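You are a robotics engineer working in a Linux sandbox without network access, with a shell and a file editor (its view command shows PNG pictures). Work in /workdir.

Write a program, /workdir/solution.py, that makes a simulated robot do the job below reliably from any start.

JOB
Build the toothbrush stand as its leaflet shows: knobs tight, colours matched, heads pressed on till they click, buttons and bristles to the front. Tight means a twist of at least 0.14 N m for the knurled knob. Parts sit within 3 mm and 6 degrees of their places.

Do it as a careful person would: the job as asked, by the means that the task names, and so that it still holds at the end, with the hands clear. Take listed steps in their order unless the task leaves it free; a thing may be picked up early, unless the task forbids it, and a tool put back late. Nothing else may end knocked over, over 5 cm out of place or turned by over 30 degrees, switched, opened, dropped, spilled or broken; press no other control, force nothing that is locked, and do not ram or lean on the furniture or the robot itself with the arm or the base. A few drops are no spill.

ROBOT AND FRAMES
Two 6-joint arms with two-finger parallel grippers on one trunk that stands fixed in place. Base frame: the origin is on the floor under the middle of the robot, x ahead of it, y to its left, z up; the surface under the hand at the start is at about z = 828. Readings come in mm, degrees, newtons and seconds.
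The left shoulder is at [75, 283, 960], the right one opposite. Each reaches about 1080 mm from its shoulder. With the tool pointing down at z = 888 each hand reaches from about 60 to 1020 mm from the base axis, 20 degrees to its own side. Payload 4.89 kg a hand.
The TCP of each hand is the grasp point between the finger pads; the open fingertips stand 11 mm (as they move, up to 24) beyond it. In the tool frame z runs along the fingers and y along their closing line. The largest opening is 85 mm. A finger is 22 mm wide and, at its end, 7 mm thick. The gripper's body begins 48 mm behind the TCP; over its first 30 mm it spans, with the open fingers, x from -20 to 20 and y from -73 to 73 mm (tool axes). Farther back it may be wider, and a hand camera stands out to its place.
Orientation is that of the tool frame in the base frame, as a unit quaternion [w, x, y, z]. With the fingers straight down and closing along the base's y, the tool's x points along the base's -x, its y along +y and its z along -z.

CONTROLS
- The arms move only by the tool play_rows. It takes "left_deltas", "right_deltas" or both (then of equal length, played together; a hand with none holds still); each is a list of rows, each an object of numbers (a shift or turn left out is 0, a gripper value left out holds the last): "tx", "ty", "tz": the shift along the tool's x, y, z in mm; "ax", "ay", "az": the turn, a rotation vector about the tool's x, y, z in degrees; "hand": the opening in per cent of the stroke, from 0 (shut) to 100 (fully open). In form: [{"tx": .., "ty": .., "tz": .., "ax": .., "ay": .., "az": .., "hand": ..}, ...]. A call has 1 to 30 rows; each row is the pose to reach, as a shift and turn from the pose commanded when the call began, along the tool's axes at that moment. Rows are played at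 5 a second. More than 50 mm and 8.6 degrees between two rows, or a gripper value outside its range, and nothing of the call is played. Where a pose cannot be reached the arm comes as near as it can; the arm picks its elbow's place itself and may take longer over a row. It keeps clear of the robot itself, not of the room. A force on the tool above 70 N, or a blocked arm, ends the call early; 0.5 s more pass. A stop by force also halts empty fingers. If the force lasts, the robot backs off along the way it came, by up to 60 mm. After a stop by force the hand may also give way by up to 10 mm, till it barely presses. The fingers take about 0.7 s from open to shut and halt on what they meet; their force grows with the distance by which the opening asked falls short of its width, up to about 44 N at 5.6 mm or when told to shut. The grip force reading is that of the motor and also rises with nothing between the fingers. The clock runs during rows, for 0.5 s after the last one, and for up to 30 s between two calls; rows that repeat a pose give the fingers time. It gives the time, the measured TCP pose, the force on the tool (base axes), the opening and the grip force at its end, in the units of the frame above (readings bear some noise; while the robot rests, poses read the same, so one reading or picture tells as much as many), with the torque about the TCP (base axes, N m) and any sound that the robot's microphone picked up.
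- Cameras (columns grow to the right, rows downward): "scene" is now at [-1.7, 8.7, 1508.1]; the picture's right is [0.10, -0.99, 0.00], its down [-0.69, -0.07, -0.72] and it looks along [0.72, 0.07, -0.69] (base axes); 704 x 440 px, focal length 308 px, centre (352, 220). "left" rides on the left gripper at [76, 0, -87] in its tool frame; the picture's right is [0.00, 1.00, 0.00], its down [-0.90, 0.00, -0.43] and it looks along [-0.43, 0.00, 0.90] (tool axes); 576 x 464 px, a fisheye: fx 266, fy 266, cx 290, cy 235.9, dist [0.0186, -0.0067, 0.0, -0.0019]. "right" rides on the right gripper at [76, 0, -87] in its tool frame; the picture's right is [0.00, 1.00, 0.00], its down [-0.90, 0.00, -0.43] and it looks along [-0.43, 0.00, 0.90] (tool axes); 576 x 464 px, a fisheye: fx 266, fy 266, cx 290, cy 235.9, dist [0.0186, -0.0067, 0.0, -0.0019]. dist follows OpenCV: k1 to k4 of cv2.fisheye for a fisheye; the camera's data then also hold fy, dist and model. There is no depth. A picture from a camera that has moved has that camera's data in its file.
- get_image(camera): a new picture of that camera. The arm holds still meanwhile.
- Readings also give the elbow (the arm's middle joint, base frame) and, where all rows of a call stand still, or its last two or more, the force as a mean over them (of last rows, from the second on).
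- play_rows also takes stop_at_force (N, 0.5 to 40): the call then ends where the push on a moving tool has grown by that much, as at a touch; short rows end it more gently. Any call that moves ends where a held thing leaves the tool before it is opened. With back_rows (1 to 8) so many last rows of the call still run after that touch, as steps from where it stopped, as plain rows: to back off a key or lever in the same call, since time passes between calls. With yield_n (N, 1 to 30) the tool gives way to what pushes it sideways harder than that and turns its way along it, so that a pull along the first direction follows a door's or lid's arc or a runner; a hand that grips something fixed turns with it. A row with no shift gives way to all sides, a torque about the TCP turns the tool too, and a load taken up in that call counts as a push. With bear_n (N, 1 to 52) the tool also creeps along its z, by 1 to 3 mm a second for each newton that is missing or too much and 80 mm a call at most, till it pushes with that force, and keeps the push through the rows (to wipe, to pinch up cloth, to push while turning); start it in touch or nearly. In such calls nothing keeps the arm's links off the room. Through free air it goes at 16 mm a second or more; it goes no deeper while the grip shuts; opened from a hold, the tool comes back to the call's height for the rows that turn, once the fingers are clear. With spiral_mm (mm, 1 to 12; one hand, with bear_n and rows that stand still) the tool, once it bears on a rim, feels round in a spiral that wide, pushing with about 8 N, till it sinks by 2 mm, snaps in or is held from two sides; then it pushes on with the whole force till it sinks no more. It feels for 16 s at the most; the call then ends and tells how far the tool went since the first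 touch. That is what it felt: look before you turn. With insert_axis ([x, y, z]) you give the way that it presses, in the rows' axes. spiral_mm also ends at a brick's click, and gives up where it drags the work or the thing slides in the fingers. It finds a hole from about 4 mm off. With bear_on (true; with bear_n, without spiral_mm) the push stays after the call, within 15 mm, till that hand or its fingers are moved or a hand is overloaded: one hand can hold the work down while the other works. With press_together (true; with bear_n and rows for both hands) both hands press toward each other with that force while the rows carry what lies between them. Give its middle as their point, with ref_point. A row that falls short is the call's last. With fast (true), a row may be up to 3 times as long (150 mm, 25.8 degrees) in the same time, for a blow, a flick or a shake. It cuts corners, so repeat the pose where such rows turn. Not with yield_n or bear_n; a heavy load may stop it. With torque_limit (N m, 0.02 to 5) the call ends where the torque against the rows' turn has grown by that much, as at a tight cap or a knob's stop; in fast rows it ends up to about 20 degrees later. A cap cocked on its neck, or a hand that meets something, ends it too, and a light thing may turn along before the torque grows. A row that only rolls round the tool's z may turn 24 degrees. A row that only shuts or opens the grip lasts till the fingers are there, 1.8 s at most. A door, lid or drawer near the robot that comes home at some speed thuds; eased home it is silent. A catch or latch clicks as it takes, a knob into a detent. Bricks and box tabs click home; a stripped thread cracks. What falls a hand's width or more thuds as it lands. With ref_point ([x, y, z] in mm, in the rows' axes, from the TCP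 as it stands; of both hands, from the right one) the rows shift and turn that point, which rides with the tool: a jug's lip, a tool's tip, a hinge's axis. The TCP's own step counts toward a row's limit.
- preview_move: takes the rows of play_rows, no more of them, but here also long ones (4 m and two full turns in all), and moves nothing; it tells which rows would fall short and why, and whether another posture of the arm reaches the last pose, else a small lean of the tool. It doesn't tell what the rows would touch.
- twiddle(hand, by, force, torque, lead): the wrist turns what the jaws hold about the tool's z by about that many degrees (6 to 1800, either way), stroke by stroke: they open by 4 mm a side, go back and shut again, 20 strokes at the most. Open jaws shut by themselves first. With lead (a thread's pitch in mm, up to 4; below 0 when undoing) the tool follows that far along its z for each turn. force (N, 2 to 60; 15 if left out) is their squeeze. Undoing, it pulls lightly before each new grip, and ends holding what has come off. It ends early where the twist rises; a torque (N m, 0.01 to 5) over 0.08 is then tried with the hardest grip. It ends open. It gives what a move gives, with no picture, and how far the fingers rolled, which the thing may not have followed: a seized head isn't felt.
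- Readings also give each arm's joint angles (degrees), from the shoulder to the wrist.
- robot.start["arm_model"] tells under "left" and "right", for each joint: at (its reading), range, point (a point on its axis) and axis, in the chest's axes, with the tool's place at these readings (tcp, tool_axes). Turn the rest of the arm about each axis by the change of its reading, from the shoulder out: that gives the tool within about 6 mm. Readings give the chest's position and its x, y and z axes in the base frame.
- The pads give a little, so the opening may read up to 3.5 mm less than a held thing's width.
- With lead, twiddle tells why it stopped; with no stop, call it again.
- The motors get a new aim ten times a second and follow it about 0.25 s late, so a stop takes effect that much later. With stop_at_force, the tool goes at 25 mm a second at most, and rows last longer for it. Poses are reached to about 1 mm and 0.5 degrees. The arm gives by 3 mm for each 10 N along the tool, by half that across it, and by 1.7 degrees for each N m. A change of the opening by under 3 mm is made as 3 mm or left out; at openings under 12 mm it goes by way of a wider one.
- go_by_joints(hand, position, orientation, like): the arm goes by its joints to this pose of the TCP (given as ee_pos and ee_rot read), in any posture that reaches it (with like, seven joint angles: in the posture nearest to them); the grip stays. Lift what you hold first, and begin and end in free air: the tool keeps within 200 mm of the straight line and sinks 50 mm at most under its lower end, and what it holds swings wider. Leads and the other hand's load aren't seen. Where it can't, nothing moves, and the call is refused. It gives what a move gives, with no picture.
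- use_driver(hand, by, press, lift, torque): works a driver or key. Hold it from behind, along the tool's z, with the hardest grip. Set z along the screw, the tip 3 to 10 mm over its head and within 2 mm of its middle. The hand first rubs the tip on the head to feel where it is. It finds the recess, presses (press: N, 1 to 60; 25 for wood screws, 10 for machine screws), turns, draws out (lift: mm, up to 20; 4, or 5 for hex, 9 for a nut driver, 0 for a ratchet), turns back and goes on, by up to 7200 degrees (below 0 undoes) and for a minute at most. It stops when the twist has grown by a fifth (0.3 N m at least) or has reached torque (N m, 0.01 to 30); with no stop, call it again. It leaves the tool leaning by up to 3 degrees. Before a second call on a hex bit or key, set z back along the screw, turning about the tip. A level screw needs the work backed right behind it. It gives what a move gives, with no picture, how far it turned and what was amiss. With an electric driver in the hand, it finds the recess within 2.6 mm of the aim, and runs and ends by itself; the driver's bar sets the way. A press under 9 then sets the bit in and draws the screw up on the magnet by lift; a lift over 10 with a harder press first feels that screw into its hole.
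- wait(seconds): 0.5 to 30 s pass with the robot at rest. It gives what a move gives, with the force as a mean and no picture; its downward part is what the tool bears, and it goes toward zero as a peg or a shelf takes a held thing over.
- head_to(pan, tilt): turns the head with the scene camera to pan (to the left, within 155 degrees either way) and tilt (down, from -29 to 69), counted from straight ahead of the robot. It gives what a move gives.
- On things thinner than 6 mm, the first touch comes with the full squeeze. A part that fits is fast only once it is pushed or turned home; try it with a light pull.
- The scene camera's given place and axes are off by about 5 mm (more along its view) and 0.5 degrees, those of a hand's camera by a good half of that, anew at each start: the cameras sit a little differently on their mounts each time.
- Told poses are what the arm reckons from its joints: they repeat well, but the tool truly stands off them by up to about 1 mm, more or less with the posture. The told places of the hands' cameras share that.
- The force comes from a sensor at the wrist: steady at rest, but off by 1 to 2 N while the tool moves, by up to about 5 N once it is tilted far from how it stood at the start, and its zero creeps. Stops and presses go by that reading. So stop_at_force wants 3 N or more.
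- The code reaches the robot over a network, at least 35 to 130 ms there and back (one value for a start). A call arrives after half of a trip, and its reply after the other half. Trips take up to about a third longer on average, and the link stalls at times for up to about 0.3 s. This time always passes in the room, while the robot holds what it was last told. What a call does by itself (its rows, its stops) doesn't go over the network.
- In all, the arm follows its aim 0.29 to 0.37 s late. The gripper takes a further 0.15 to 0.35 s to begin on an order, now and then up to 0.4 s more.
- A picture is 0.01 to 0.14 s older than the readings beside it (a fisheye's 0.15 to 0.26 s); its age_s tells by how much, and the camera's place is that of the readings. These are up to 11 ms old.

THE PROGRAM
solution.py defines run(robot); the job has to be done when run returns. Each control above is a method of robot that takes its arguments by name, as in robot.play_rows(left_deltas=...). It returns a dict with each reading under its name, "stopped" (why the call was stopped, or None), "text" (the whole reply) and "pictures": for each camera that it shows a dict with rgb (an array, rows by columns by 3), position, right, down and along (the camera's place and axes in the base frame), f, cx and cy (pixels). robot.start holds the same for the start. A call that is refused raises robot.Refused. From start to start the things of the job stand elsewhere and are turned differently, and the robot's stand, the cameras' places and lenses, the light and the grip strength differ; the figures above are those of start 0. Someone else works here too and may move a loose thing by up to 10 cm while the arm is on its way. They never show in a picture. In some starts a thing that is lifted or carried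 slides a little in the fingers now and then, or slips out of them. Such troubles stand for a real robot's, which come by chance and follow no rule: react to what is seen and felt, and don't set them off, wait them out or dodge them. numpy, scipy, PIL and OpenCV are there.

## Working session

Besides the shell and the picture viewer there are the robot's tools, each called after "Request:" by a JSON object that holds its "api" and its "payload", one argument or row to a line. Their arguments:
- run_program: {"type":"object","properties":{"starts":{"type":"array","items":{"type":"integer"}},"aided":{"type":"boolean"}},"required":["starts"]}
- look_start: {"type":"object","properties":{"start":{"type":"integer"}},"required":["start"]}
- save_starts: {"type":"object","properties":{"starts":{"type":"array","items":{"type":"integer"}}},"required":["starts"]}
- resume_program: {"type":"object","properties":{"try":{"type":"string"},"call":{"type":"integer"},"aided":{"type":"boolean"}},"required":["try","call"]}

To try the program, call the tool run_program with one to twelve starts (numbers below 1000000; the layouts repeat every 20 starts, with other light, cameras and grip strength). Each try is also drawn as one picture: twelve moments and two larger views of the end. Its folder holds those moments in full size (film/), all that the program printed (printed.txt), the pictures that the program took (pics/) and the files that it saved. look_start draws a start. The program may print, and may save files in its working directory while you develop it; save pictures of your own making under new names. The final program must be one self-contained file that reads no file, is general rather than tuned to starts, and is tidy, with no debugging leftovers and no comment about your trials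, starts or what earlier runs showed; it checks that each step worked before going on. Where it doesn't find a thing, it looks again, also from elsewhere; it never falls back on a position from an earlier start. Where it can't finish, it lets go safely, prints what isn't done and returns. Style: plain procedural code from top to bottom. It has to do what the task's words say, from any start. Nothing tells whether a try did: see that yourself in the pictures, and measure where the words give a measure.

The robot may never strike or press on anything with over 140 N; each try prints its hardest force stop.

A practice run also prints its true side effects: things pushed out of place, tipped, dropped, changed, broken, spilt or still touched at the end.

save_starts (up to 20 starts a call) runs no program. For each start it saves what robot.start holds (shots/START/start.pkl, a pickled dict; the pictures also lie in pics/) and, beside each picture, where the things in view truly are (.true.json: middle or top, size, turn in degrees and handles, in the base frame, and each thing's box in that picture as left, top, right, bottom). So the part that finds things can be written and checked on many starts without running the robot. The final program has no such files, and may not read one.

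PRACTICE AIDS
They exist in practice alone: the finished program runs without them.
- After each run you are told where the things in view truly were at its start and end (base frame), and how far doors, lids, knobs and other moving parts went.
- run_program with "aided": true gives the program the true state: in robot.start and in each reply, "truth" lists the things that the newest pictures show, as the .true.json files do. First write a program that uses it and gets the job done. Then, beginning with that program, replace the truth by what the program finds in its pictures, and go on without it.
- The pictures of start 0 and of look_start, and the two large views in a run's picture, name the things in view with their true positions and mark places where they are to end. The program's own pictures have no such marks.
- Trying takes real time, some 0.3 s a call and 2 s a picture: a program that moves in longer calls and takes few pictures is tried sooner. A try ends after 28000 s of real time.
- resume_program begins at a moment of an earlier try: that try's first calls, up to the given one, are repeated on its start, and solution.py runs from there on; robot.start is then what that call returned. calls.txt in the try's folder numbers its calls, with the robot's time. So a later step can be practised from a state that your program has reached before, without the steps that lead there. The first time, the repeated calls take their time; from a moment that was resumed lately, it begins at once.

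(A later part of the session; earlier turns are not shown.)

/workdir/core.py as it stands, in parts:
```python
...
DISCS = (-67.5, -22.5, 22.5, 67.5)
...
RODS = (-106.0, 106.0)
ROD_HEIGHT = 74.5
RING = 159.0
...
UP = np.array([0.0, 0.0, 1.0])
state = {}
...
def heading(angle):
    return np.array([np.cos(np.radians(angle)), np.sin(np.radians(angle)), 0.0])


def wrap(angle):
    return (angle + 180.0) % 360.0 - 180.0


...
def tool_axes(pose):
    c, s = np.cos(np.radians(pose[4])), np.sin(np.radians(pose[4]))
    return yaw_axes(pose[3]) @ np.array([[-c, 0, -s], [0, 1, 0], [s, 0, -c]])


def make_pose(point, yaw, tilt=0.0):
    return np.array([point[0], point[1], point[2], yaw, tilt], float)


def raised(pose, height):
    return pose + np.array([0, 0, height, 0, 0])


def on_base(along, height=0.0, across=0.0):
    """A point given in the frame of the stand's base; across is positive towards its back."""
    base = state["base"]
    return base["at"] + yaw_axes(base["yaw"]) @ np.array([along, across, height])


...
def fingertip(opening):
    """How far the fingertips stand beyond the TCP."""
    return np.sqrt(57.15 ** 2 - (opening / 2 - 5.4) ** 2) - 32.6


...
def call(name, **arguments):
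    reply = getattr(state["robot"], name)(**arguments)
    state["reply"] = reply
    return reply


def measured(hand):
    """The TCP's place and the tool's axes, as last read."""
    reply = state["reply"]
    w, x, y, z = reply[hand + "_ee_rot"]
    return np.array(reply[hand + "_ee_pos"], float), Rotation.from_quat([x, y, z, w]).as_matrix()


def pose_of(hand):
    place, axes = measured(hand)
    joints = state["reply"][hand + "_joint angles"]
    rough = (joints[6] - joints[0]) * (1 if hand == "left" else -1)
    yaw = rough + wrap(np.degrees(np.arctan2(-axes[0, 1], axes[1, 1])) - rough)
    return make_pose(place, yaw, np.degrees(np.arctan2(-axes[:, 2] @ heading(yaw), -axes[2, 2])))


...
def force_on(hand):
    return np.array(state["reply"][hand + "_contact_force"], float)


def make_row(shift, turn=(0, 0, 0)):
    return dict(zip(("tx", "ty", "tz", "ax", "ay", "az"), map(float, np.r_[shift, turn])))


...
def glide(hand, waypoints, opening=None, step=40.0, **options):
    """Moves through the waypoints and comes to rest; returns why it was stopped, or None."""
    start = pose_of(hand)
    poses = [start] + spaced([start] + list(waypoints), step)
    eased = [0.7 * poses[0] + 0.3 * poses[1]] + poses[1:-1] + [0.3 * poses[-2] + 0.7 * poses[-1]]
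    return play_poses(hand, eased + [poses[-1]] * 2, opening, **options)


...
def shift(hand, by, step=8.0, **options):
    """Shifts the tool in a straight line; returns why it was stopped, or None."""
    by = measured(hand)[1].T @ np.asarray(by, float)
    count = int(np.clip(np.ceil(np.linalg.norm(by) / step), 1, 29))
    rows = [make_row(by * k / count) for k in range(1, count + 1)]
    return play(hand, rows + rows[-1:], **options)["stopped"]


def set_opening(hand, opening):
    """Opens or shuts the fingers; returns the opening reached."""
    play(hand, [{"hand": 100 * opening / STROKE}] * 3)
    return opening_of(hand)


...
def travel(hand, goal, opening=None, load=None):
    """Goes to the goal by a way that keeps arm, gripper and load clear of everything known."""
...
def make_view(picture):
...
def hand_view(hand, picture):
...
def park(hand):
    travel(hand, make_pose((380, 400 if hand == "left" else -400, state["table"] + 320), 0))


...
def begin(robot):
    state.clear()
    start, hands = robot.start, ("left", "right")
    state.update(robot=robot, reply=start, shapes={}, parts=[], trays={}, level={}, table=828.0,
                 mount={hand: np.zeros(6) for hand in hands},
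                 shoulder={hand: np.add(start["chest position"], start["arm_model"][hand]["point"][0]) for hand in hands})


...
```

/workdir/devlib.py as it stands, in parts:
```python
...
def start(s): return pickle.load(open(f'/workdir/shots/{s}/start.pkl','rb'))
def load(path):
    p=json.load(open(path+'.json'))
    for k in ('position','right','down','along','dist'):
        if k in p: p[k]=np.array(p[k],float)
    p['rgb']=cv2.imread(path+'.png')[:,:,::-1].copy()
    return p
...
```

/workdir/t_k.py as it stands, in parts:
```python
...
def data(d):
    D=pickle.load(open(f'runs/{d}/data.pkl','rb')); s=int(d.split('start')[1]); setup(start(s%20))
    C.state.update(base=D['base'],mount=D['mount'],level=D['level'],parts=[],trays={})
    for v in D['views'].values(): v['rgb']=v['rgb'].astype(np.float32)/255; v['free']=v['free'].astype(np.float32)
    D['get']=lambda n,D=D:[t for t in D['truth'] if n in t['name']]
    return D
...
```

View /workdir/v/a.png

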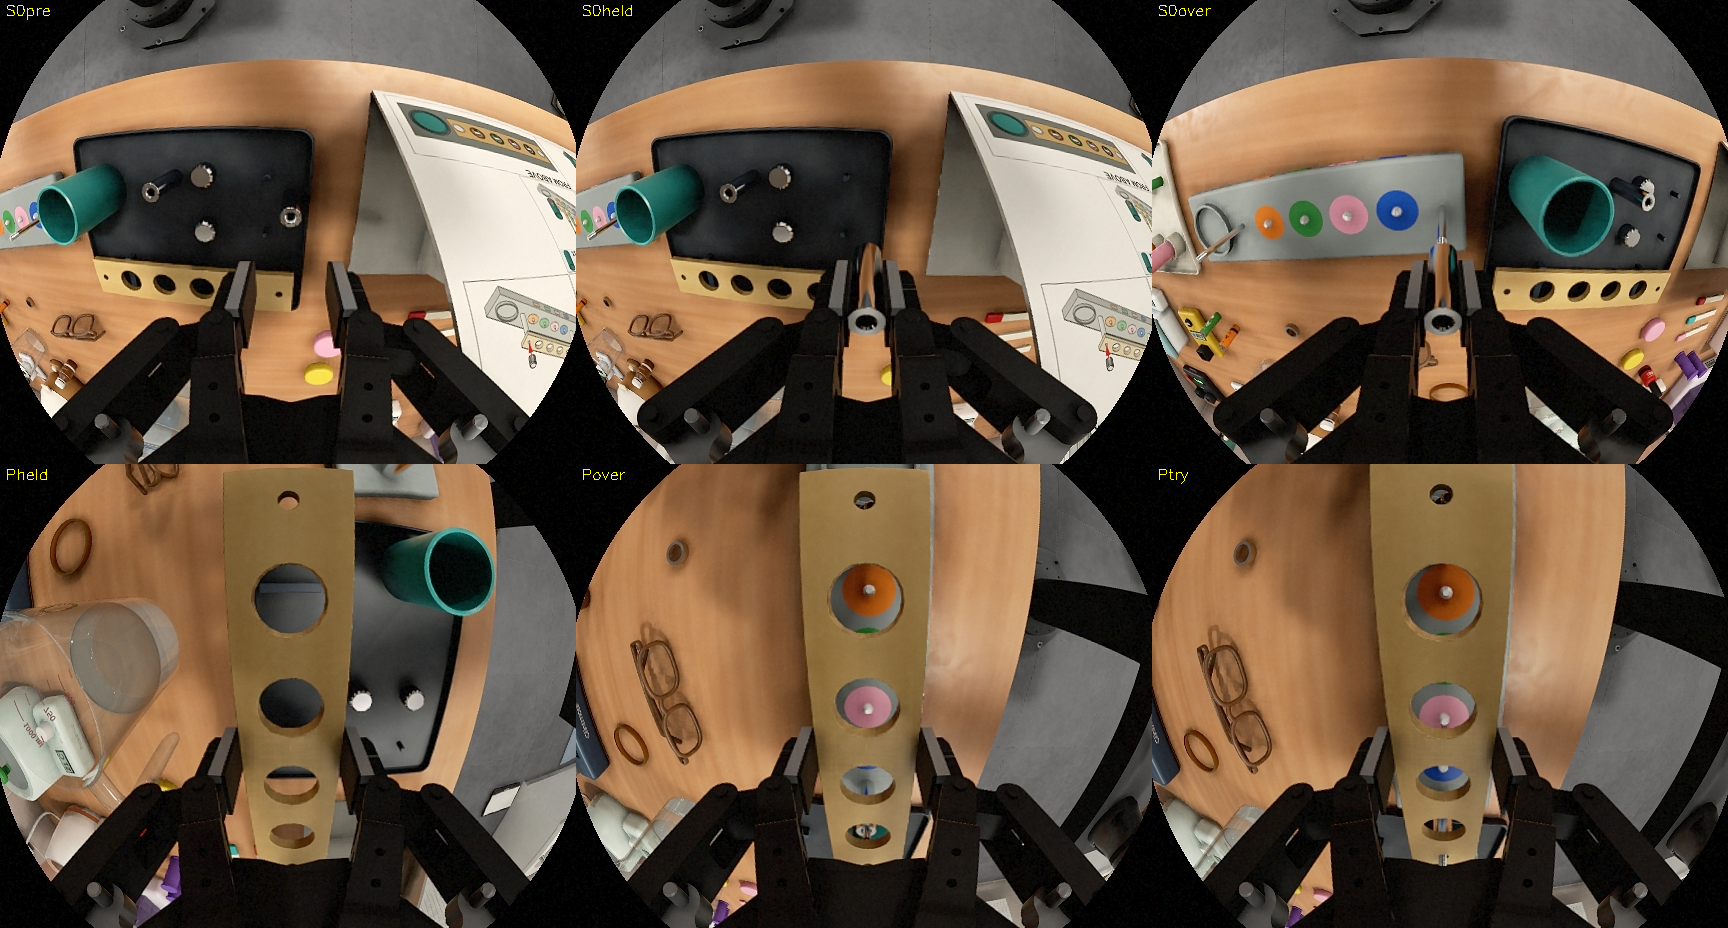

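```bash
cd /workdir; python3 - <<'E'
import pickle,numpy as np
K={}
for d in ['006_start4','007_start8','007_start12','007_start17','007_start18']:
    D=pickle.load(open(f'runs/{d}/data.pkl','rb')); b=[t for t in D['truth'] if 'base' in t['name']][0]
    K[int(d.split('start')[1])]=dict(c=b['centre'],at=D['base']['at'].round(2).tolist(),yaw=round(float(D['base']['yaw']),2),colours=D['base']['colours'],mount={h:m.round(3).tolist() for h,m in D['mount'].items()})
open('src/known.txt','w').write('KNOWN='+repr(K)+'\n'); print(K)
E
cat > src/dev.txt <<'E'

import pickle
KEPT={}
CMD={}
_play=play
def play(hand,rows,**o):
    if hand not in CMD: CMD[hand]=measured(hand)
    r=_play(hand,rows,**o); p,A=CMD[hand]; w=rows[-1]
    p=p+A@[w.get(k,0) for k in('tx','ty','tz')]; A=A@Rotation.from_rotvec([w.get(k,0) for k in('ax','ay','az')],degrees=True).as_matrix()
    m=measured(hand)
    if r['stopped'] or 'bear_n' in o or 'yield_n' in o: CMD[hand]=m; LOG.write(f"{r['time']:.1f} reset\n")
    else:
        CMD[hand]=(p,A); LOG.write(f"{r['time']:.1f} {hand} n={len(rows)} last={np.round([w.get(k,0) for k in('tx','ty','tz','az')],1)} m-c={(m[0]-p).round(2)} rot={Rotation.from_matrix(m[1]@A.T).as_rotvec(degrees=True).round(2)} pos={m[0].round(1)}\n"); LOG.flush()
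    return r
LOG=open('log.txt','w')
def keep(name,view,truth=True):
    view=dict(view); view['rgb']=(view['rgb']*255).round().astype(np.uint8); view['free']=view['free'].astype(np.uint8)
    view['truth']=state.get('LT'); view['reply']={k:v for k,v in state['reply'].items() if k not in('pictures','truth')}
    KEPT[name]=view
    return view['truth']
def dump(): pickle.dump(dict(views=KEPT,truth=state.get('T'),base=state['base'],mount=state['mount'],level=state['level']),open('data.pkl','wb'))
def look(camera):
    r=state["robot"].get_image(camera=camera); picture=r["pictures"][camera]; state['LT']=r.get('truth')
    return make_view(picture) if camera == "scene" else hand_view(camera, picture)
def rep(tag,hand):
    r=state['reply']; print(f"{tag}: t={r['time']:.1f} {pose_of(hand).round(1).tolist()} F={force_on(hand).round(1).tolist()} M={np.round(r[hand+'_ft_torque'],2).tolist()} op={r[hand+'_opening']} g={r[hand+'_gripper_force']}",file=OUT)
    extra=[l for l in r['text'].split('\n') if not any(l.startswith(p) for p in('time','left_','right_','chest','head','truth','left joints allow','right joints allow'))]
    if extra: print('    ',extra,file=OUT)
    OUT.flush()
OUT=open('out.txt','w')
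def say(*a): print(*a,file=OUT); OUT.flush()
def near(T,n,p):
    c=[t for t in (T or []) if n in t['name']]
    return min(c,key=lambda t:np.linalg.norm(np.array(t['centre'])[:2]-p[:2])) if c else None
def brief(t): return None if t is None else (t['centre'],t['yaw'],t['tilt'])
def snap(hand,tag,name,at):
    T=keep(tag,look(hand)); t=near(T,name,at); say('   ',tag,name,brief(t)); return t
E
cat > src/z_phys.py <<'E'
foot=lambda t:np.r_[t['centre'][:2],t['foot_top_z'][0]]
def pick(hand,name,ft,h,yaw,open_,up=110,tag='',tilt=0):
    pose=make_pose(ft+UP*h,yaw,tilt)
    travel(hand,raised(pose,up),open_); t=snap(hand,tag+'pre',name,ft)
    if t: pose[:2]=t['centre'][:2]
    glide(hand,[raised(pose,40),pose],step=25); rep('down',hand)
    set_opening(hand,0); rep('shut',hand); snap(hand,tag+'shut',name,pose); got=pose_of(hand)
    glide(hand,[raised(pose,up)],step=25); rep('up',hand)
    snap(hand,tag+'held',name,pose)
    return got
def knob(h,t,k,top):
    pick(h,'knob',foot(t),27,0,40,tag='K%d'%k)
    goal=make_pose(on_base(RODS[k],ROD_HEIGHT+27),0)
    travel(h,raised(goal,15)); glide(h,[raised(goal,3)]); rep('over',h); snap(h,'K%dover'%k,'knob',goal)
    shift(h,-UP*15,3,stop_at_force=4); rep('try',h); snap(h,'K%dtry'%k,'knob',goal)
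    for i in range(3):
        call('twiddle',hand=h,by=720,lead=1.0 if i==0 else 1.5,torque=0.2); CMD.pop(h); rep('twiddle',h); snap(h,'K%dtw%d'%(k,i),'knob',goal)
        say([l for l in state['reply'].keys()] if i==0 else '')
def expA(get):
    h='left'; py=get('plate')[0]['yaw']
    for k,t in enumerate(get('spacer')):
        pick(h,'spacer',foot(t),47,90 if t['centre'][1]>400 else 0,35,tag='S%d'%k)
        goal=make_pose(on_base(RODS[k],ROD_HEIGHT+47),0)
        travel(h,raised(goal,15)); rep('over',h)
        shift(h,-UP*25,5,stop_at_force=5); rep('try',h)
        if state['reply']['stopped']:
            play(h,[make_row((0,0,0))]*3,bear_n=10,spiral_mm=4); rep('spiral',h)
        shift(h,(0,0,on_base(0,47-1)[2]-pose_of(h)[2]),12); rep('home',h)
        set_opening(h,35); glide(h,[raised(pose_of(h),70)]); snap(h,'S%ddone'%k,'spacer',goal)
    g=fingertip(48)+1
    pick(h,'plate',foot(get('plate')[0]),g,py+180,66,tag='P')
    goal=make_pose(on_base(0,ROD_HEIGHT+g),state['base']['yaw']+180)
    travel(h,raised(goal,25)); glide(h,[raised(goal,3)]); rep('over',h); snap(h,'Pover','plate',goal)
    glide(h,[raised(goal,-2.5)]); rep('try',h); snap(h,'Ptry','plate',goal)
    rows=[make_row((0.9*np.cos(a),0.5*np.sin(a),0.1*i),(0,0,0.6*np.sin(a*1.7))) for i,a in enumerate(np.arange(0,24)*0.9)]+[make_row((0,0,2.5))]
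    play(h,rows); rep('wiggle',h); snap(h,'Pwig','plate',goal)
    shift(h,-UP*18,4,stop_at_force=8); rep('home',h); snap(h,'Phome','plate',goal)
    set_opening(h,66); glide(h,[raised(pose_of(h),80)]); snap(h,'Pdone','plate',goal); dump()
    state['parts'].append(dict(kind='plate',at=on_base(0,55),yaw=state['base']['yaw']))
    knob(h,get('knob')[0],0,0)
def expB(get):
    h='right'
    for n,(c,dyaw,tilt,hh) in enumerate((('pink',0,0,50),('orange',0,-25,45),('blue',40,0,50))):
        t=get(c+' brush head')[0]; H=get(c+' brush handle')[0]; y=t['yaw']+90
        got=pick(h,c+' brush head',foot(t),hh,y,30,up=60,tag='h%d'%n,tilt=tilt)
        goal=make_pose(foot(H)+UP*(150+hh),y+dyaw,tilt)
        glide(h,[raised(got,170),raised(goal,15),raised(goal,4)]); rep('over',h); snap(h,'h%dover'%n,c+' brush head',goal)
        shift(h,-UP*30,4,stop_at_force=4); rep('try',h); snap(h,'h%dtry'%n,c+' brush head',goal)
        if n==0:
            for i in range(8): shift(h,-UP*2,2); rep('push',h)
        else:
            ax=(tool_axes(goal).T@-UP).tolist()
            play(h,[make_row((0,0,0))]*3,bear_n=45,spiral_mm=3,insert_axis=ax); rep('spiral',h)
        snap(h,'h%dpushed'%n,c+' brush head',goal)
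        set_opening(h,30); rep('open',h); glide(h,[raised(pose_of(h),60)]); snap(h,'h%ddone'%n,c+' brush head',goal); dump()
def expC(get):
    h='right'; by=state['base']['yaw']
    for n,(c,gy,tilt) in enumerate((('pink',0,0),('blue',-90,25),('green',-90,0))):
        t=get(c+' brush handle')[0]; y=t['yaw']+90+gy
        state['parts']=[p for p in state['parts'] if np.linalg.norm(p['at']-foot(t))>5]
        got=pick(h,c+' brush handle',foot(t),108,y,44,up=110,tag='H%d'%n,tilt=tilt)
        k=state['base']['colours'].index(c)
        goal=make_pose(on_base(DISCS[k],108),wrap(by+90+gy) if abs(by+90)<45 else y,tilt)
        glide(h,[raised(got,170),raised(goal,150),raised(goal,14)]); rep('over',h); snap(h,'H%dover'%n,c+' brush handle',goal)
        shift(h,-UP*20,4,stop_at_force=6); rep('try',h); snap(h,'H%dtry'%n,c+' brush handle',goal)
        shift(h,-UP*4,2); rep('more',h)
        set_opening(h,44); rep('open',h); glide(h,[raised(pose_of(h),90)]); snap(h,'H%ddone'%n,c+' brush handle',goal); dump()
        state['parts'].append(dict(kind='handle',at=on_base(DISCS[k]),yaw=by))
def expD(get):
    h='left'
    p=make_pose(on_base(0,200),0); travel(h,p,40)
    for d in [(0,0,0)]*3+[(0.3,0,0)]*4+[(-0.3,0,0)]*4+[(0,1,0)]*2+[(0,-1,0)]*2+[(0,0,1)]*2+[(0,0,-1)]*2:
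        play(h,[make_row(d)]*2)
    knob(h,get('knob')[0],0,0); dump()
    glide(h,[raised(pose_of(h),80)])
    t=get('beaker')[0]; state['parts']=[p for p in state['parts'] if p['kind']!='beaker']
    pick(h,'beaker',foot(t),75,0,80,tag='B',up=130)
    goal=make_pose(on_base(RING,75),state['base']['yaw']-90)
    glide(h,[raised(goal,120),raised(goal,12)]); rep('over',h); snap(h,'Bover','beaker',goal)
    shift(h,-UP*20,4,stop_at_force=5); rep('try',h)
    set_opening(h,80); glide(h,[raised(pose_of(h),90)]); snap(h,'Bdone','beaker',goal)
def run(robot):
    begin(robot); KEPT.clear()
    T=state['T']=robot.start['truth']
    get=lambda n:[t for t in T if n in t['name']]
    s=[k for k,v in KNOWN.items() if np.linalg.norm(np.subtract(v['c'],get('base')[0]['centre']))<3][0]; K=KNOWN[s]
    state['base']=dict(at=np.array(K['at']),yaw=K['yaw'],colours=K['colours']); state['mount']={h:np.array(m) for h,m in K['mount'].items()}
    plate=np.array(get('plate')[0]['centre']); py=get('plate')[0]['yaw']
    tray=plate-65*heading(py+90)
    for t in get('handle'): state['parts'].append(dict(kind='handle',at=foot(t),yaw=t['yaw']))
    for t in get('beaker'): state['parts'].append(dict(kind='beaker',at=foot(t),yaw=t['yaw']))
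    state['leaflet']=dict(at=np.r_[tray[:2]+[-105,160],828],yaw=-90)
    try:
        park('right' if s in(8,17) else 'left')
        {8:expA,18:expB,12:expC,17:expD}[s](get)
    finally: dump()
E
cat > build.sh <<'E'
#!/bin/bash
# build.sh FILES... : joins the parts into solution.py
cd /workdir/src; cat [a-y]_*.py > ../core.py; cat ../core.py "$@" > ../solution.py; python3 -m py_compile ../solution.py
E
./build.sh known.txt dev.txt z_phys.py
```

```text
{4: {'c': [840.0, -65.0, 876.0], 'at': [844.58, -30.84, 850.31], 'yaw': -97.2, 'colours': ['blue', 'pink', 'green', 'orange'], 'mount': {'left': [0.492, -1.84, -1.409, -0.116, 0.048, 0.094], 'right': [0.31, 2.859, -3.121, 0.101, 0.225, 0.142]}}, 8: {'c': [658.0, -12.0, 876.0], 'at': [655.83, 24.9, 850.49], 'yaw': -87.19, 'colours': ['blue', 'pink', 'green', 'orange'], 'mount': {'left': [-0.403, 3.074, 2.743, -0.044, -0.082, -0.167], 'right': [0.786, 1.099, 1.536, -0.087, -0.097, -0.179]}}, 12: {'c': [643.0, 29.0, 876.0], 'at': [639.32, 65.09, 850.73], 'yaw': -84.1, 'colours': ['blue', 'pink', 'green', 'orange'], 'mount': {'left': [-2.061, -2.19, -5.427, -0.174, 0.195, -0.045], 'right': [2.889, -0.913, -0.07, 0.083, -0.299, -0.058]}}, 17: {'c': [656.0, 17.0, 876.0], 'at': [678.29, -12.11, 850.68], 'yaw': 127.74, 'colours': ['blue', 'pink', 'green', 'orange'], 'mount': {'left': [1.759, 2.23, 0.748, 0.035, 0.548, 0.092], 'right': [-1.151, -1.676, -7.285, 0.243, 0.282, 0.005]}}, 18: {'c': [729.0, -23.0, 876.0], 'at': [735.66, -58.14, 850.18], 'yaw': 100.54, 'colours': ['blue', 'pink', 'green', 'orange'], 'mount': {'left': [2.036, 1.844, 3.709, 0.32, -0.046, -0.344], 'right': [-1.498, -1.158, -2.123, -0.189, 0.048, -0.069]}}}
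```

Request:
{"api": "run_program", "payload": {
  "starts": [8,18,12,17],
  "aided": true
}}

```text
start 8: the program crashed; ended at 213 s after 62 calls; force stops 0; side effects: none; picture: runs/009_start8/film.png
truly, at the start (base frame, mm): toothbrush stand base middle [658.0, -12.0, 876.0], turned -87.0 degrees; spacer tube middle [593.0, 428.0, 859.0], turned 13.0 degrees; spacer tube middle [586.0, 298.0, 859.0], turned 62.0 degrees; bamboo rack plate middle [730.0, 320.0, 850.0], turned -85.0 degrees; rinsing beaker middle [633.0, 233.0, 874.0], turned -14.0 degrees; blue brush handle middle [702.0, -382.0, 907.0], turned -96.0 degrees; pink brush handle middle [716.0, -259.0, 907.0], turned -96.0 degrees; green brush handle middle [696.0, -444.0, 907.0], turned -96.0 degrees; orange brush handle middle [709.0, -321.0, 907.0], turned -96.0 degrees; knurled knob middle [608.0, 340.0, 841.0], turned -85.0 degrees; knurled knob middle [663.0, 345.0, 841.0], turned -85.0 degrees; blue brush head middle [612.0, -310.0, 866.0], turned -96.0 degrees; pink brush head middle [599.0, -433.0, 866.0], turned -96.0 degrees; green brush head middle [619.0, -248.0, 866.0], turned -96.0 degrees; orange brush head middle [606.0, -372.0, 866.0], turned -96.0 degrees; toothbrush tray middle [656.0, -346.0, 841.0], turned -96.0 degrees
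truly, at the end (base frame, mm): toothbrush stand base middle [656.0, -12.0, 876.0], turned -88.0 degrees; spacer tube middle [651.0, 130.0, 877.0], turned -80.0 degrees; spacer tube middle [657.0, -82.0, 877.0], turned 43.0 degrees; bamboo rack plate middle [656.0, 25.0, 919.0], turned -87.0 degrees; rinsing beaker middle [633.0, 233.0, 874.0], turned -14.0 degrees; blue brush handle middle [702.0, -382.0, 907.0], turned -96.0 degrees; pink brush handle middle [716.0, -259.0, 907.0], turned -96.0 degrees; green brush handle middle [696.0, -444.0, 907.0], turned -96.0 degrees; orange brush handle middle [709.0, -321.0, 907.0], turned -96.0 degrees; knurled knob middle [651.0, 130.0, 924.0], turned -89.0 degrees; knurled knob middle [663.0, 345.0, 841.0], turned -85.0 degrees; blue brush head middle [612.0, -310.0, 866.0], turned -96.0 degrees; pink brush head middle [599.0, -433.0, 866.0], turned -96.0 degrees; green brush head middle [619.0, -248.0, 866.0], turned -96.0 degrees; orange brush head middle [606.0, -372.0, 866.0], turned -96.0 degrees; stand parts tray middle [666.0, 315.0, 837.0], turned -85.0 degrees
Traceback (most recent call last):
  File "solution.py", line 861, in run
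    {8:expA,18:expB,12:expC,17:expD}[s](get)
    ~~~~~~~~~~~~~~~~~~~~~~~~~~~~~~~~~~~^^^^^
  File "solution.py", line 806, in expA
    knob(h,get('knob')[0],0,0)
    ~~~~^^^^^^^^^^^^^^^^^^^^^^
  File "solution.py", line 783, in knob
    call('twiddle',hand=h,by=720,lead=1.0 if i==0 else 1.5,torque=0.2); CMD.pop(h); rep('twiddle',h); snap(h,'K%dtw%d'%(k,i),'knob',goal)
                                                                        ~~~~~~~^^^
KeyError: 'left'

start 18: the program ran to its end; ended at 91 s after 56 calls; force stops 0; side effects: none; picture: runs/009_start18/film.png
truly, at the start (base frame, mm): toothbrush stand base middle [729.0, -23.0, 876.0], turned 100.0 degrees; spacer tube middle [639.0, 404.0, 859.0], turned -44.0 degrees; spacer tube middle [681.0, 366.0, 859.0], turned 43.0 degrees; bamboo rack plate middle [730.0, 296.0, 850.0], turned -95.0 degrees; rinsing beaker middle [617.0, 245.0, 874.0], turned -50.0 degrees; blue brush handle middle [710.0, -376.0, 907.0], turned -93.0 degrees; pink brush handle middle [717.0, -252.0, 907.0], turned -93.0 degrees; green brush handle middle [706.0, -438.0, 907.0], turned -93.0 degrees; orange brush handle middle [713.0, -314.0, 907.0], turned -93.0 degrees; knurled knob middle [613.0, 336.0, 841.0], turned -95.0 degrees; knurled knob middle [668.0, 332.0, 841.0], turned -95.0 degrees; blue brush head middle [616.0, -308.0, 866.0], turned -93.0 degrees; pink brush head middle [609.0, -432.0, 866.0], turned -93.0 degrees; green brush head middle [620.0, -246.0, 866.0], turned -93.0 degrees; orange brush head middle [613.0, -370.0, 866.0], turned -93.0 degrees; stand parts tray middle [665.0, 302.0, 837.0], turned -95.0 degrees
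truly, at the end (base frame, mm): toothbrush stand base middle [729.0, -23.0, 876.0], turned 100.0 degrees; spacer tube middle [639.0, 404.0, 859.0], turned -44.0 degrees; spacer tube middle [681.0, 366.0, 859.0], turned 43.0 degrees; bamboo rack plate middle [730.0, 296.0, 850.0], turned -95.0 degrees; rinsing beaker middle [617.0, 245.0, 874.0], turned -50.0 degrees; blue brush handle middle [710.0, -376.0, 907.0], turned -93.0 degrees; pink brush handle middle [717.0, -252.0, 907.0], turned -91.0 degrees; green brush handle middle [706.0, -438.0, 907.0], turned -93.0 degrees; orange brush handle middle [714.0, -314.0, 907.0], turned -93.0 degrees; knurled knob middle [613.0, 336.0, 841.0], turned -95.0 degrees; knurled knob middle [668.0, 332.0, 841.0], turned -95.0 degrees; blue brush head middle [708.0, -377.0, 996.0], turned -54.0 degrees; pink brush head middle [715.0, -252.0, 1001.0], turned -86.0 degrees; green brush head middle [620.0, -246.0, 866.0], turned -93.0 degrees; orange brush head middle [712.0, -314.0, 1002.0], turned -94.0 degrees; toothbrush tray middle [662.0, -342.0, 841.0], turned -93.0 degrees

start 12: the program ran to its end; ended at 68 s after 46 calls; force stops 0; side effects: none; picture: runs/009_start12/film.png
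truly, at the start (base frame, mm): toothbrush stand base middle [643.0, 29.0, 876.0], turned -84.0 degrees; spacer tube middle [599.0, 324.0, 859.0], turned 39.0 degrees; spacer tube middle [625.0, 285.0, 859.0], turned 123.0 degrees; bamboo rack plate middle [685.0, 343.0, 850.0], turned -94.0 degrees; rinsing beaker middle [555.0, 261.0, 874.0], turned 151.0 degrees; blue brush handle middle [671.0, -329.0, 907.0], turned -90.0 degrees; pink brush handle middle [671.0, -205.0, 907.0], turned -90.0 degrees; green brush handle middle [670.0, -391.0, 907.0], turned -90.0 degrees; orange brush handle middle [671.0, -267.0, 907.0], turned -90.0 degrees; knurled knob middle [568.0, 382.0, 841.0], turned -94.0 degrees; knurled knob middle [623.0, 378.0, 841.0], turned -94.0 degrees; blue brush head middle [574.0, -266.0, 866.0], turned -90.0 degrees; pink brush head middle [574.0, -390.0, 866.0], turned -90.0 degrees; green brush head middle [574.0, -204.0, 866.0], turned -90.0 degrees; orange brush head middle [574.0, -328.0, 866.0], turned -90.0 degrees; toothbrush tray middle [621.0, -298.0, 841.0], turned -90.0 degrees
truly, at the end (base frame, mm): toothbrush stand base middle [643.0, 29.0, 876.0], turned -84.0 degrees; spacer tube middle [599.0, 324.0, 859.0], turned 39.0 degrees; spacer tube middle [625.0, 285.0, 859.0], turned 123.0 degrees; bamboo rack plate middle [685.0, 343.0, 850.0], turned -94.0 degrees; rinsing beaker middle [558.0, 269.0, 874.0], turned 168.0 degrees; blue brush handle middle [632.0, 132.0, 925.0], turned -85.0 degrees; pink brush handle middle [599.0, 170.0, 863.0], turned -171.0 degrees; green brush handle middle [642.0, 43.0, 925.0], turned -85.0 degrees; orange brush handle middle [671.0, -267.0, 907.0], turned -90.0 degrees; knurled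 knob middle [568.0, 382.0, 841.0], turned -94.0 degrees; knurled knob middle [623.0, 378.0, 841.0], turned -94.0 degrees; blue brush head middle [574.0, -266.0, 866.0], turned -90.0 degrees; pink brush head middle [574.0, -390.0, 866.0], turned -90.0 degrees; green brush head middle [574.0, -204.0, 866.0], turned -90.0 degrees; orange brush head middle [574.0, -328.0, 866.0], turned -90.0 degrees; reading glasses middle [810.0, 100.0, 849.0], turned -78.0 degrees

start 17: the program crashed; ended at 140 s after 36 calls; force stops 0; side effects: none; picture: runs/009_start17/film.png
truly, at the start (base frame, mm): toothbrush stand base middle [656.0, 17.0, 876.0], turned 128.0 degrees; spacer tube middle [626.0, 454.0, 859.0], turned -99.0 degrees; spacer tube middle [668.0, 351.0, 859.0], turned 86.0 degrees; bamboo rack plate middle [731.0, 346.0, 850.0], turned -99.0 degrees; rinsing beaker middle [594.0, 311.0, 874.0], turned -132.0 degrees; blue brush handle middle [721.0, -332.0, 907.0], turned -84.0 degrees; pink brush handle middle [709.0, -209.0, 907.0], turned -84.0 degrees; green brush handle middle [727.0, -394.0, 907.0], turned -84.0 degrees; orange brush handle middle [715.0, -271.0, 907.0], turned -84.0 degrees; knurled knob middle [600.0, 412.0, 841.0], turned -157.0 degrees; knurled knob middle [674.0, 404.0, 841.0], turned 110.0 degrees; blue brush head middle [618.0, -280.0, 866.0], turned -84.0 degrees; pink brush head middle [631.0, -403.0, 866.0], turned -84.0 degrees; green brush head middle [612.0, -218.0, 866.0], turned -84.0 degrees; orange brush head middle [624.0, -342.0, 866.0], turned -84.0 degrees; stand parts tray middle [666.0, 356.0, 837.0], turned -99.0 degrees
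truly, at the end (base frame, mm): toothbrush stand base middle [656.0, 17.0, 876.0], turned 128.0 degrees; spacer tube middle [626.0, 454.0, 859.0], turned -99.0 degrees; spacer tube middle [668.0, 351.0, 859.0], turned 86.0 degrees; bamboo rack plate middle [731.0, 346.0, 850.0], turned -99.0 degrees; rinsing beaker middle [594.0, 311.0, 874.0], turned -132.0 degrees; blue brush handle middle [721.0, -332.0, 907.0], turned -84.0 degrees; pink brush handle middle [709.0, -209.0, 907.0], turned -84.0 degrees; green brush handle middle [727.0, -394.0, 907.0], turned -84.0 degrees; orange brush handle middle [715.0, -271.0, 907.0], turned -84.0 degrees; knurled knob middle [743.0, -96.0, 924.0], turned -157.0 degrees; knurled knob middle [674.0, 404.0, 841.0], turned 110.0 degrees; blue brush head middle [618.0, -280.0, 866.0], turned -84.0 degrees; pink brush head middle [631.0, -403.0, 866.0], turned -84.0 degrees; green brush head middle [612.0, -218.0, 866.0], turned -84.0 degrees; orange brush head middle [624.0, -342.0, 866.0], turned -84.0 degrees; silver ring middle [830.0, -40.0, 832.0], turned -90.0 degrees
Traceback (most recent call last):
  File "solution.py", line 861, in run
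    {8:expA,18:expB,12:expC,17:expD}[s](get)
    ~~~~~~~~~~~~~~~~~~~~~~~~~~~~~~~~~~~^^^^^
  File "solution.py", line 840, in expD
    knob(h,get('knob')[0],0,0); dump()
    ~~~~^^^^^^^^^^^^^^^^^^^^^^
  File "solution.py", line 783, in knob
    call('twiddle',hand=h,by=720,lead=1.0 if i==0 else 1.5,torque=0.2); CMD.pop(h); rep('twiddle',h); snap(h,'K%dtw%d'%(k,i),'knob',goal)
                                                                        ~~~~~~~^^^
KeyError: 'left'
```

```bash
cd /workdir; for s in 8 17; do echo == $s; cat runs/009_start$s/out.txt | cut -c1-330; tail -5 runs/009_start$s/calls.txt; done
```

```text
== 8
    S0pre spacer ([593.0, 428.0, 859.0], 13.0, 0)
down: t=9.1 [593.5, 428.1, 879.3, 90.2, 0.0] F=[-0.1, 0.2, 0.7] M=[-0.03, -0.03, 0.0] op=35.1 g=0.0
shut: t=11.2 [593.5, 428.1, 879.3, 89.6, -0.0] F=[0.6, 0.2, 0.7] M=[-0.02, 0.08, 0.01] op=15.7 g=51.8
    S0shut spacer ([594.0, 428.0, 860.0], 11.0, 0)
up: t=13.6 [593.2, 428.1, 988.7, 90.2, 0.0] F=[0.5, -0.3, -1.0] M=[0.03, 0.07, -0.01] op=15.7 g=51.4
    S0held spacer ([593.0, 428.0, 969.0], 12.0, 0)
over: t=17.7 [651.3, 130.5, 986.7, 0.3, 0.2] F=[0.0, 0.6, -1.2] M=[-0.1, 0.01, 0.01] op=15.7 g=51.6
try: t=19.6 [651.4, 130.6, 961.2, 0.3, 0.2] F=[-0.1, 0.2, -0.2] M=[-0.05, -0.04, 0.0] op=15.7 g=51.2
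home: t=21.7 [651.4, 130.4, 897.1, 0.3, 0.2] F=[-0.3, 0.0, 0.2] M=[-0.03, -0.01, 0.02] op=15.7 g=51.6
    S0done spacer ([651.0, 130.0, 877.0], -79.0, 0)
    S1pre spacer ([586.0, 298.0, 859.0], 62.0, 0)
down: t=30.2 [586.4, 297.9, 879.6, -0.2, -0.0] F=[0.0, 0.3, -0.5] M=[-0.05, 0.01, 0.0] op=35.1 g=0.1
shut: t=32.1 [586.4, 297.8, 879.5, -0.2, -0.0] F=[0.2, 0.4, -0.4] M=[-0.03, 0.03, 0.02] op=15.9 g=51.8
    S1shut spacer ([586.0, 298.0, 859.0], 61.0, 0)
up: t=34.5 [585.1, 297.7, 989.1, 0.3, -0.2] F=[-0.1, 0.7, -0.4] M=[-0.1, 0.0, -0.01] op=15.9 g=51.9
    S1held spacer ([585.0, 298.0, 969.0], 62.0, 1)
over: t=38.0 [660.1, -81.2, 986.9, -0.1, 0.1] F=[-0.2, 0.2, -0.6] M=[-0.04, -0.02, 0.0] op=15.9 g=51.7
try: t=39.8 [660.0, -81.5, 971.9, -0.1, -0.0] F=[-0.2, 0.9, 0.1] M=[-0.08, -0.11, -0.02] op=15.9 g=51.6
     ["stopped in row 6 (left hand): the force on the tool changed by as much as was asked; the commanded pose now lies on the row's line, as far along as the tool got"]
spiral: t=60.1 [656.5, -82.8, 897.2, -0.5, -0.3] F=[1.3, 0.2, 0.3] M=[-0.06, 0.07, 0.0] op=14.9 g=51.9
     ['the left tool went since the first touch: [-4.1, -1.4, -0.2]', 'stopped in row 3 (left hand): it sank and bears again, or is held from two sides; the commanded pose is now the measured one']
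home: t=61.2 [656.5, -82.8, 897.2, -0.5, -0.3] F=[0.7, 0.0, -0.4] M=[0.0, 0.05, 0.0] op=14.9 g=52.0
    S1done spacer ([657.0, -83.0, 877.0], 43.0, 0)
    Ppre plate ([730.0, 320.0, 850.0], -85.0, 0)
down: t=71.8 [730.0, 319.7, 868.8, 94.9, 0.0] F=[-0.1, 0.2, -0.1] M=[-0.03, 0.0, -0.01] op=65.6 g=0.1
shut: t=73.7 [730.0, 319.7, 869.0, 94.9, 0.0] F=[-0.2, 0.2, 0.6] M=[0.07, 0.01, 0.01] op=48.1 g=50.9
    Pshut plate ([730.0, 320.0, 850.0], -85.0, 0)
up: t=76.1 [729.9, 319.9, 977.9, 94.9, -0.0] F=[0.0, 0.9, -1.2] M=[-0.14, -0.02, 0.0] op=48.1 g=51.0
    Pheld plate ([730.0, 320.0, 959.0], -85.0, 0)
over: t=80.7 [656.2, 25.7, 950.7, 92.6, -0.1] F=[0.4, -0.1, -1.0] M=[-0.01, 0.05, 0.0] op=48.1 g=50.8
    Pover plate ([656.0, 26.0, 932.0], -88.0, 0)
try: t=82.3 [656.6, 24.1, 947.8, 92.6, 0.0] F=[1.5, -0.2, 5.2] M=[0.0, 0.0, -0.02] op=48.1 g=51.3
    Ptry plate ([657.0, 25.0, 929.0], -88.0, 0)
wiggle: t=88.1 [655.6, 24.0, 942.7, 92.8, 0.3] F=[0.3, -2.6, -0.3] M=[-0.29, -0.08, 0.02] op=48.1 g=51.4
    Pwig plate ([656.0, 24.0, 924.0], -87.0, 3)
home: t=89.7 [655.4, 24.1, 938.0, 92.6, 0.2] F=[0.1, 0.2, 0.8] M=[-0.14, -0.03, -0.01] op=48.1 g=50.9
     ["stopped in row 4 (left hand): the force on the tool changed by as much as was asked; the commanded pose now lies on the row's line, as far along as the tool got"]
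    Phome plate ([656.0, 24.0, 919.0], -87.0, 5)
    Pdone plate ([656.0, 24.0, 919.0], -87.0, 6)
    K0pre knob ([608.0, 340.0, 841.0], -85.0, 0)
down: t=99.9 [608.1, 339.8, 858.9, -0.1, -0.0] F=[-0.2, -0.2, -0.1] M=[0.02, -0.01, 0.01] op=40.0 g=0.0
shut: t=101.8 [608.2, 339.8, 859.0, -0.1, -0.0] F=[-0.3, -0.2, -0.3] M=[0.03, -0.06, 0.0] op=21.6 g=52.0
    K0shut knob ([608.0, 340.0, 841.0], -85.0, 0)
up: t=104.2 [607.9, 339.5, 969.8, -0.1, -0.0] F=[-0.1, 0.7, -1.0] M=[-0.1, -0.03, -0.01] op=21.6 g=51.5
    K0held knob ([608.0, 340.0, 952.0], -85.0, 0)
over: t=108.8 [650.8, 131.1, 955.0, -0.0, 0.1] F=[0.0, 0.0, -0.7] M=[-0.01, 0.01, 0.01] op=21.6 g=51.9
    K0over knob ([651.0, 131.0, 937.0], -85.0, 0)
try: t=110.4 [651.1, 130.5, 951.1, -0.0, 0.1] F=[0.0, -0.3, -0.2] M=[-0.04, -0.03, 0.0] op=21.6 g=51.8
     ["stopped in row 4 (left hand): the force on the tool changed by as much as was asked; the commanded pose now lies on the row's line, as far along as the tool got"]
    K0try knob ([651.0, 131.0, 933.0], -85.0, 0)
twiddle: t=161.7 [651.1, 129.7, 949.6, -0.1, -0.5] F=[0.5, 0.0, -0.2] M=[0.0, 0.08, 0.0] op=32.1 g=0.0
     ['fingers rolled: 720.0', 'strokes: 6']
    K0tw0 knob ([651.0, 130.0, 926.0], -89.0, 0)
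['stopped', 'text', 'time', 'left_ee_pos', 'left_ee_rot', 'left_contact_force', 'left_mean force', 'left_ft_torque', 'left_opening', 'left_gripper_force', 'left_joint angles', 'left_elbow', 'right_ee_pos', 'right_ee_rot', 'right_contact_force', 'right_mean force', 'right_ft_torque', 'right_opening', 'right_gripper_force', 'right
58 110.4 s play_rows
59 110.5 s get_image
60 161.7 s twiddle
61 161.8 s get_image
62 213.3 s twiddle
== 17
    K0pre knob ([600.0, 412.0, 841.0], -157.0, 0)
down: t=32.6 [600.2, 412.2, 859.2, -0.3, -0.5] F=[-0.3, 0.5, 0.8] M=[-0.07, -0.02, 0.03] op=40.4 g=0.1
shut: t=34.3 [600.2, 412.2, 859.2, -0.3, -0.5] F=[-0.3, 0.7, 0.9] M=[-0.08, -0.03, 0.03] op=22.1 g=48.9
    K0shut knob ([600.0, 413.0, 841.0], -157.0, 0)
up: t=36.7 [600.6, 412.1, 968.9, 0.1, 0.0] F=[-0.2, 0.1, 0.0] M=[-0.02, -0.02, -0.01] op=22.1 g=48.5
    K0held knob ([601.0, 413.0, 951.0], -157.0, 1)
over: t=43.0 [742.8, -96.3, 955.9, 0.1, 0.1] F=[0.0, 0.1, 0.5] M=[-0.01, 0.0, 0.01] op=22.1 g=49.1
    K0over knob ([743.0, -96.0, 938.0], -157.0, 1)
try: t=44.8 [742.5, -95.9, 946.0, 0.1, 0.1] F=[-0.9, 0.0, 0.9] M=[0.04, -0.08, 0.01] op=22.1 g=48.6
     ["stopped in row 6 (left hand): the force on the tool changed by as much as was asked; the commanded pose now lies on the row's line, as far along as the tool got"]
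    K0try knob ([743.0, -95.0, 928.0], -157.0, 0)
twiddle: t=87.5 [741.9, -95.8, 943.5, -179.7, -0.3] F=[-0.3, -0.1, 0.0] M=[0.02, -0.04, -0.01] op=32.9 g=0.0
     ['fingers rolled: 720.0', 'strokes: 5']
    K0tw0 knob ([743.0, -95.0, 926.0], -157.0, 0)
['stopped', 'text', 'time', 'left_ee_pos', 'left_ee_rot', 'left_contact_force', 'left_mean force', 'left_ft_torque', 'left_opening', 'left_gripper_force', 'left_joint angles', 'left_elbow', 'right_ee_pos', 'right_ee_rot', 'right_contact_force', 'right_mean force', 'right_ft_torque', 'right_opening', 'right_gripper_force', 'right
32 44.8 s play_rows
33 44.9 s get_image
34 87.5 s twiddle
35 87.5 s get_image
36 139.6 s twiddle
```

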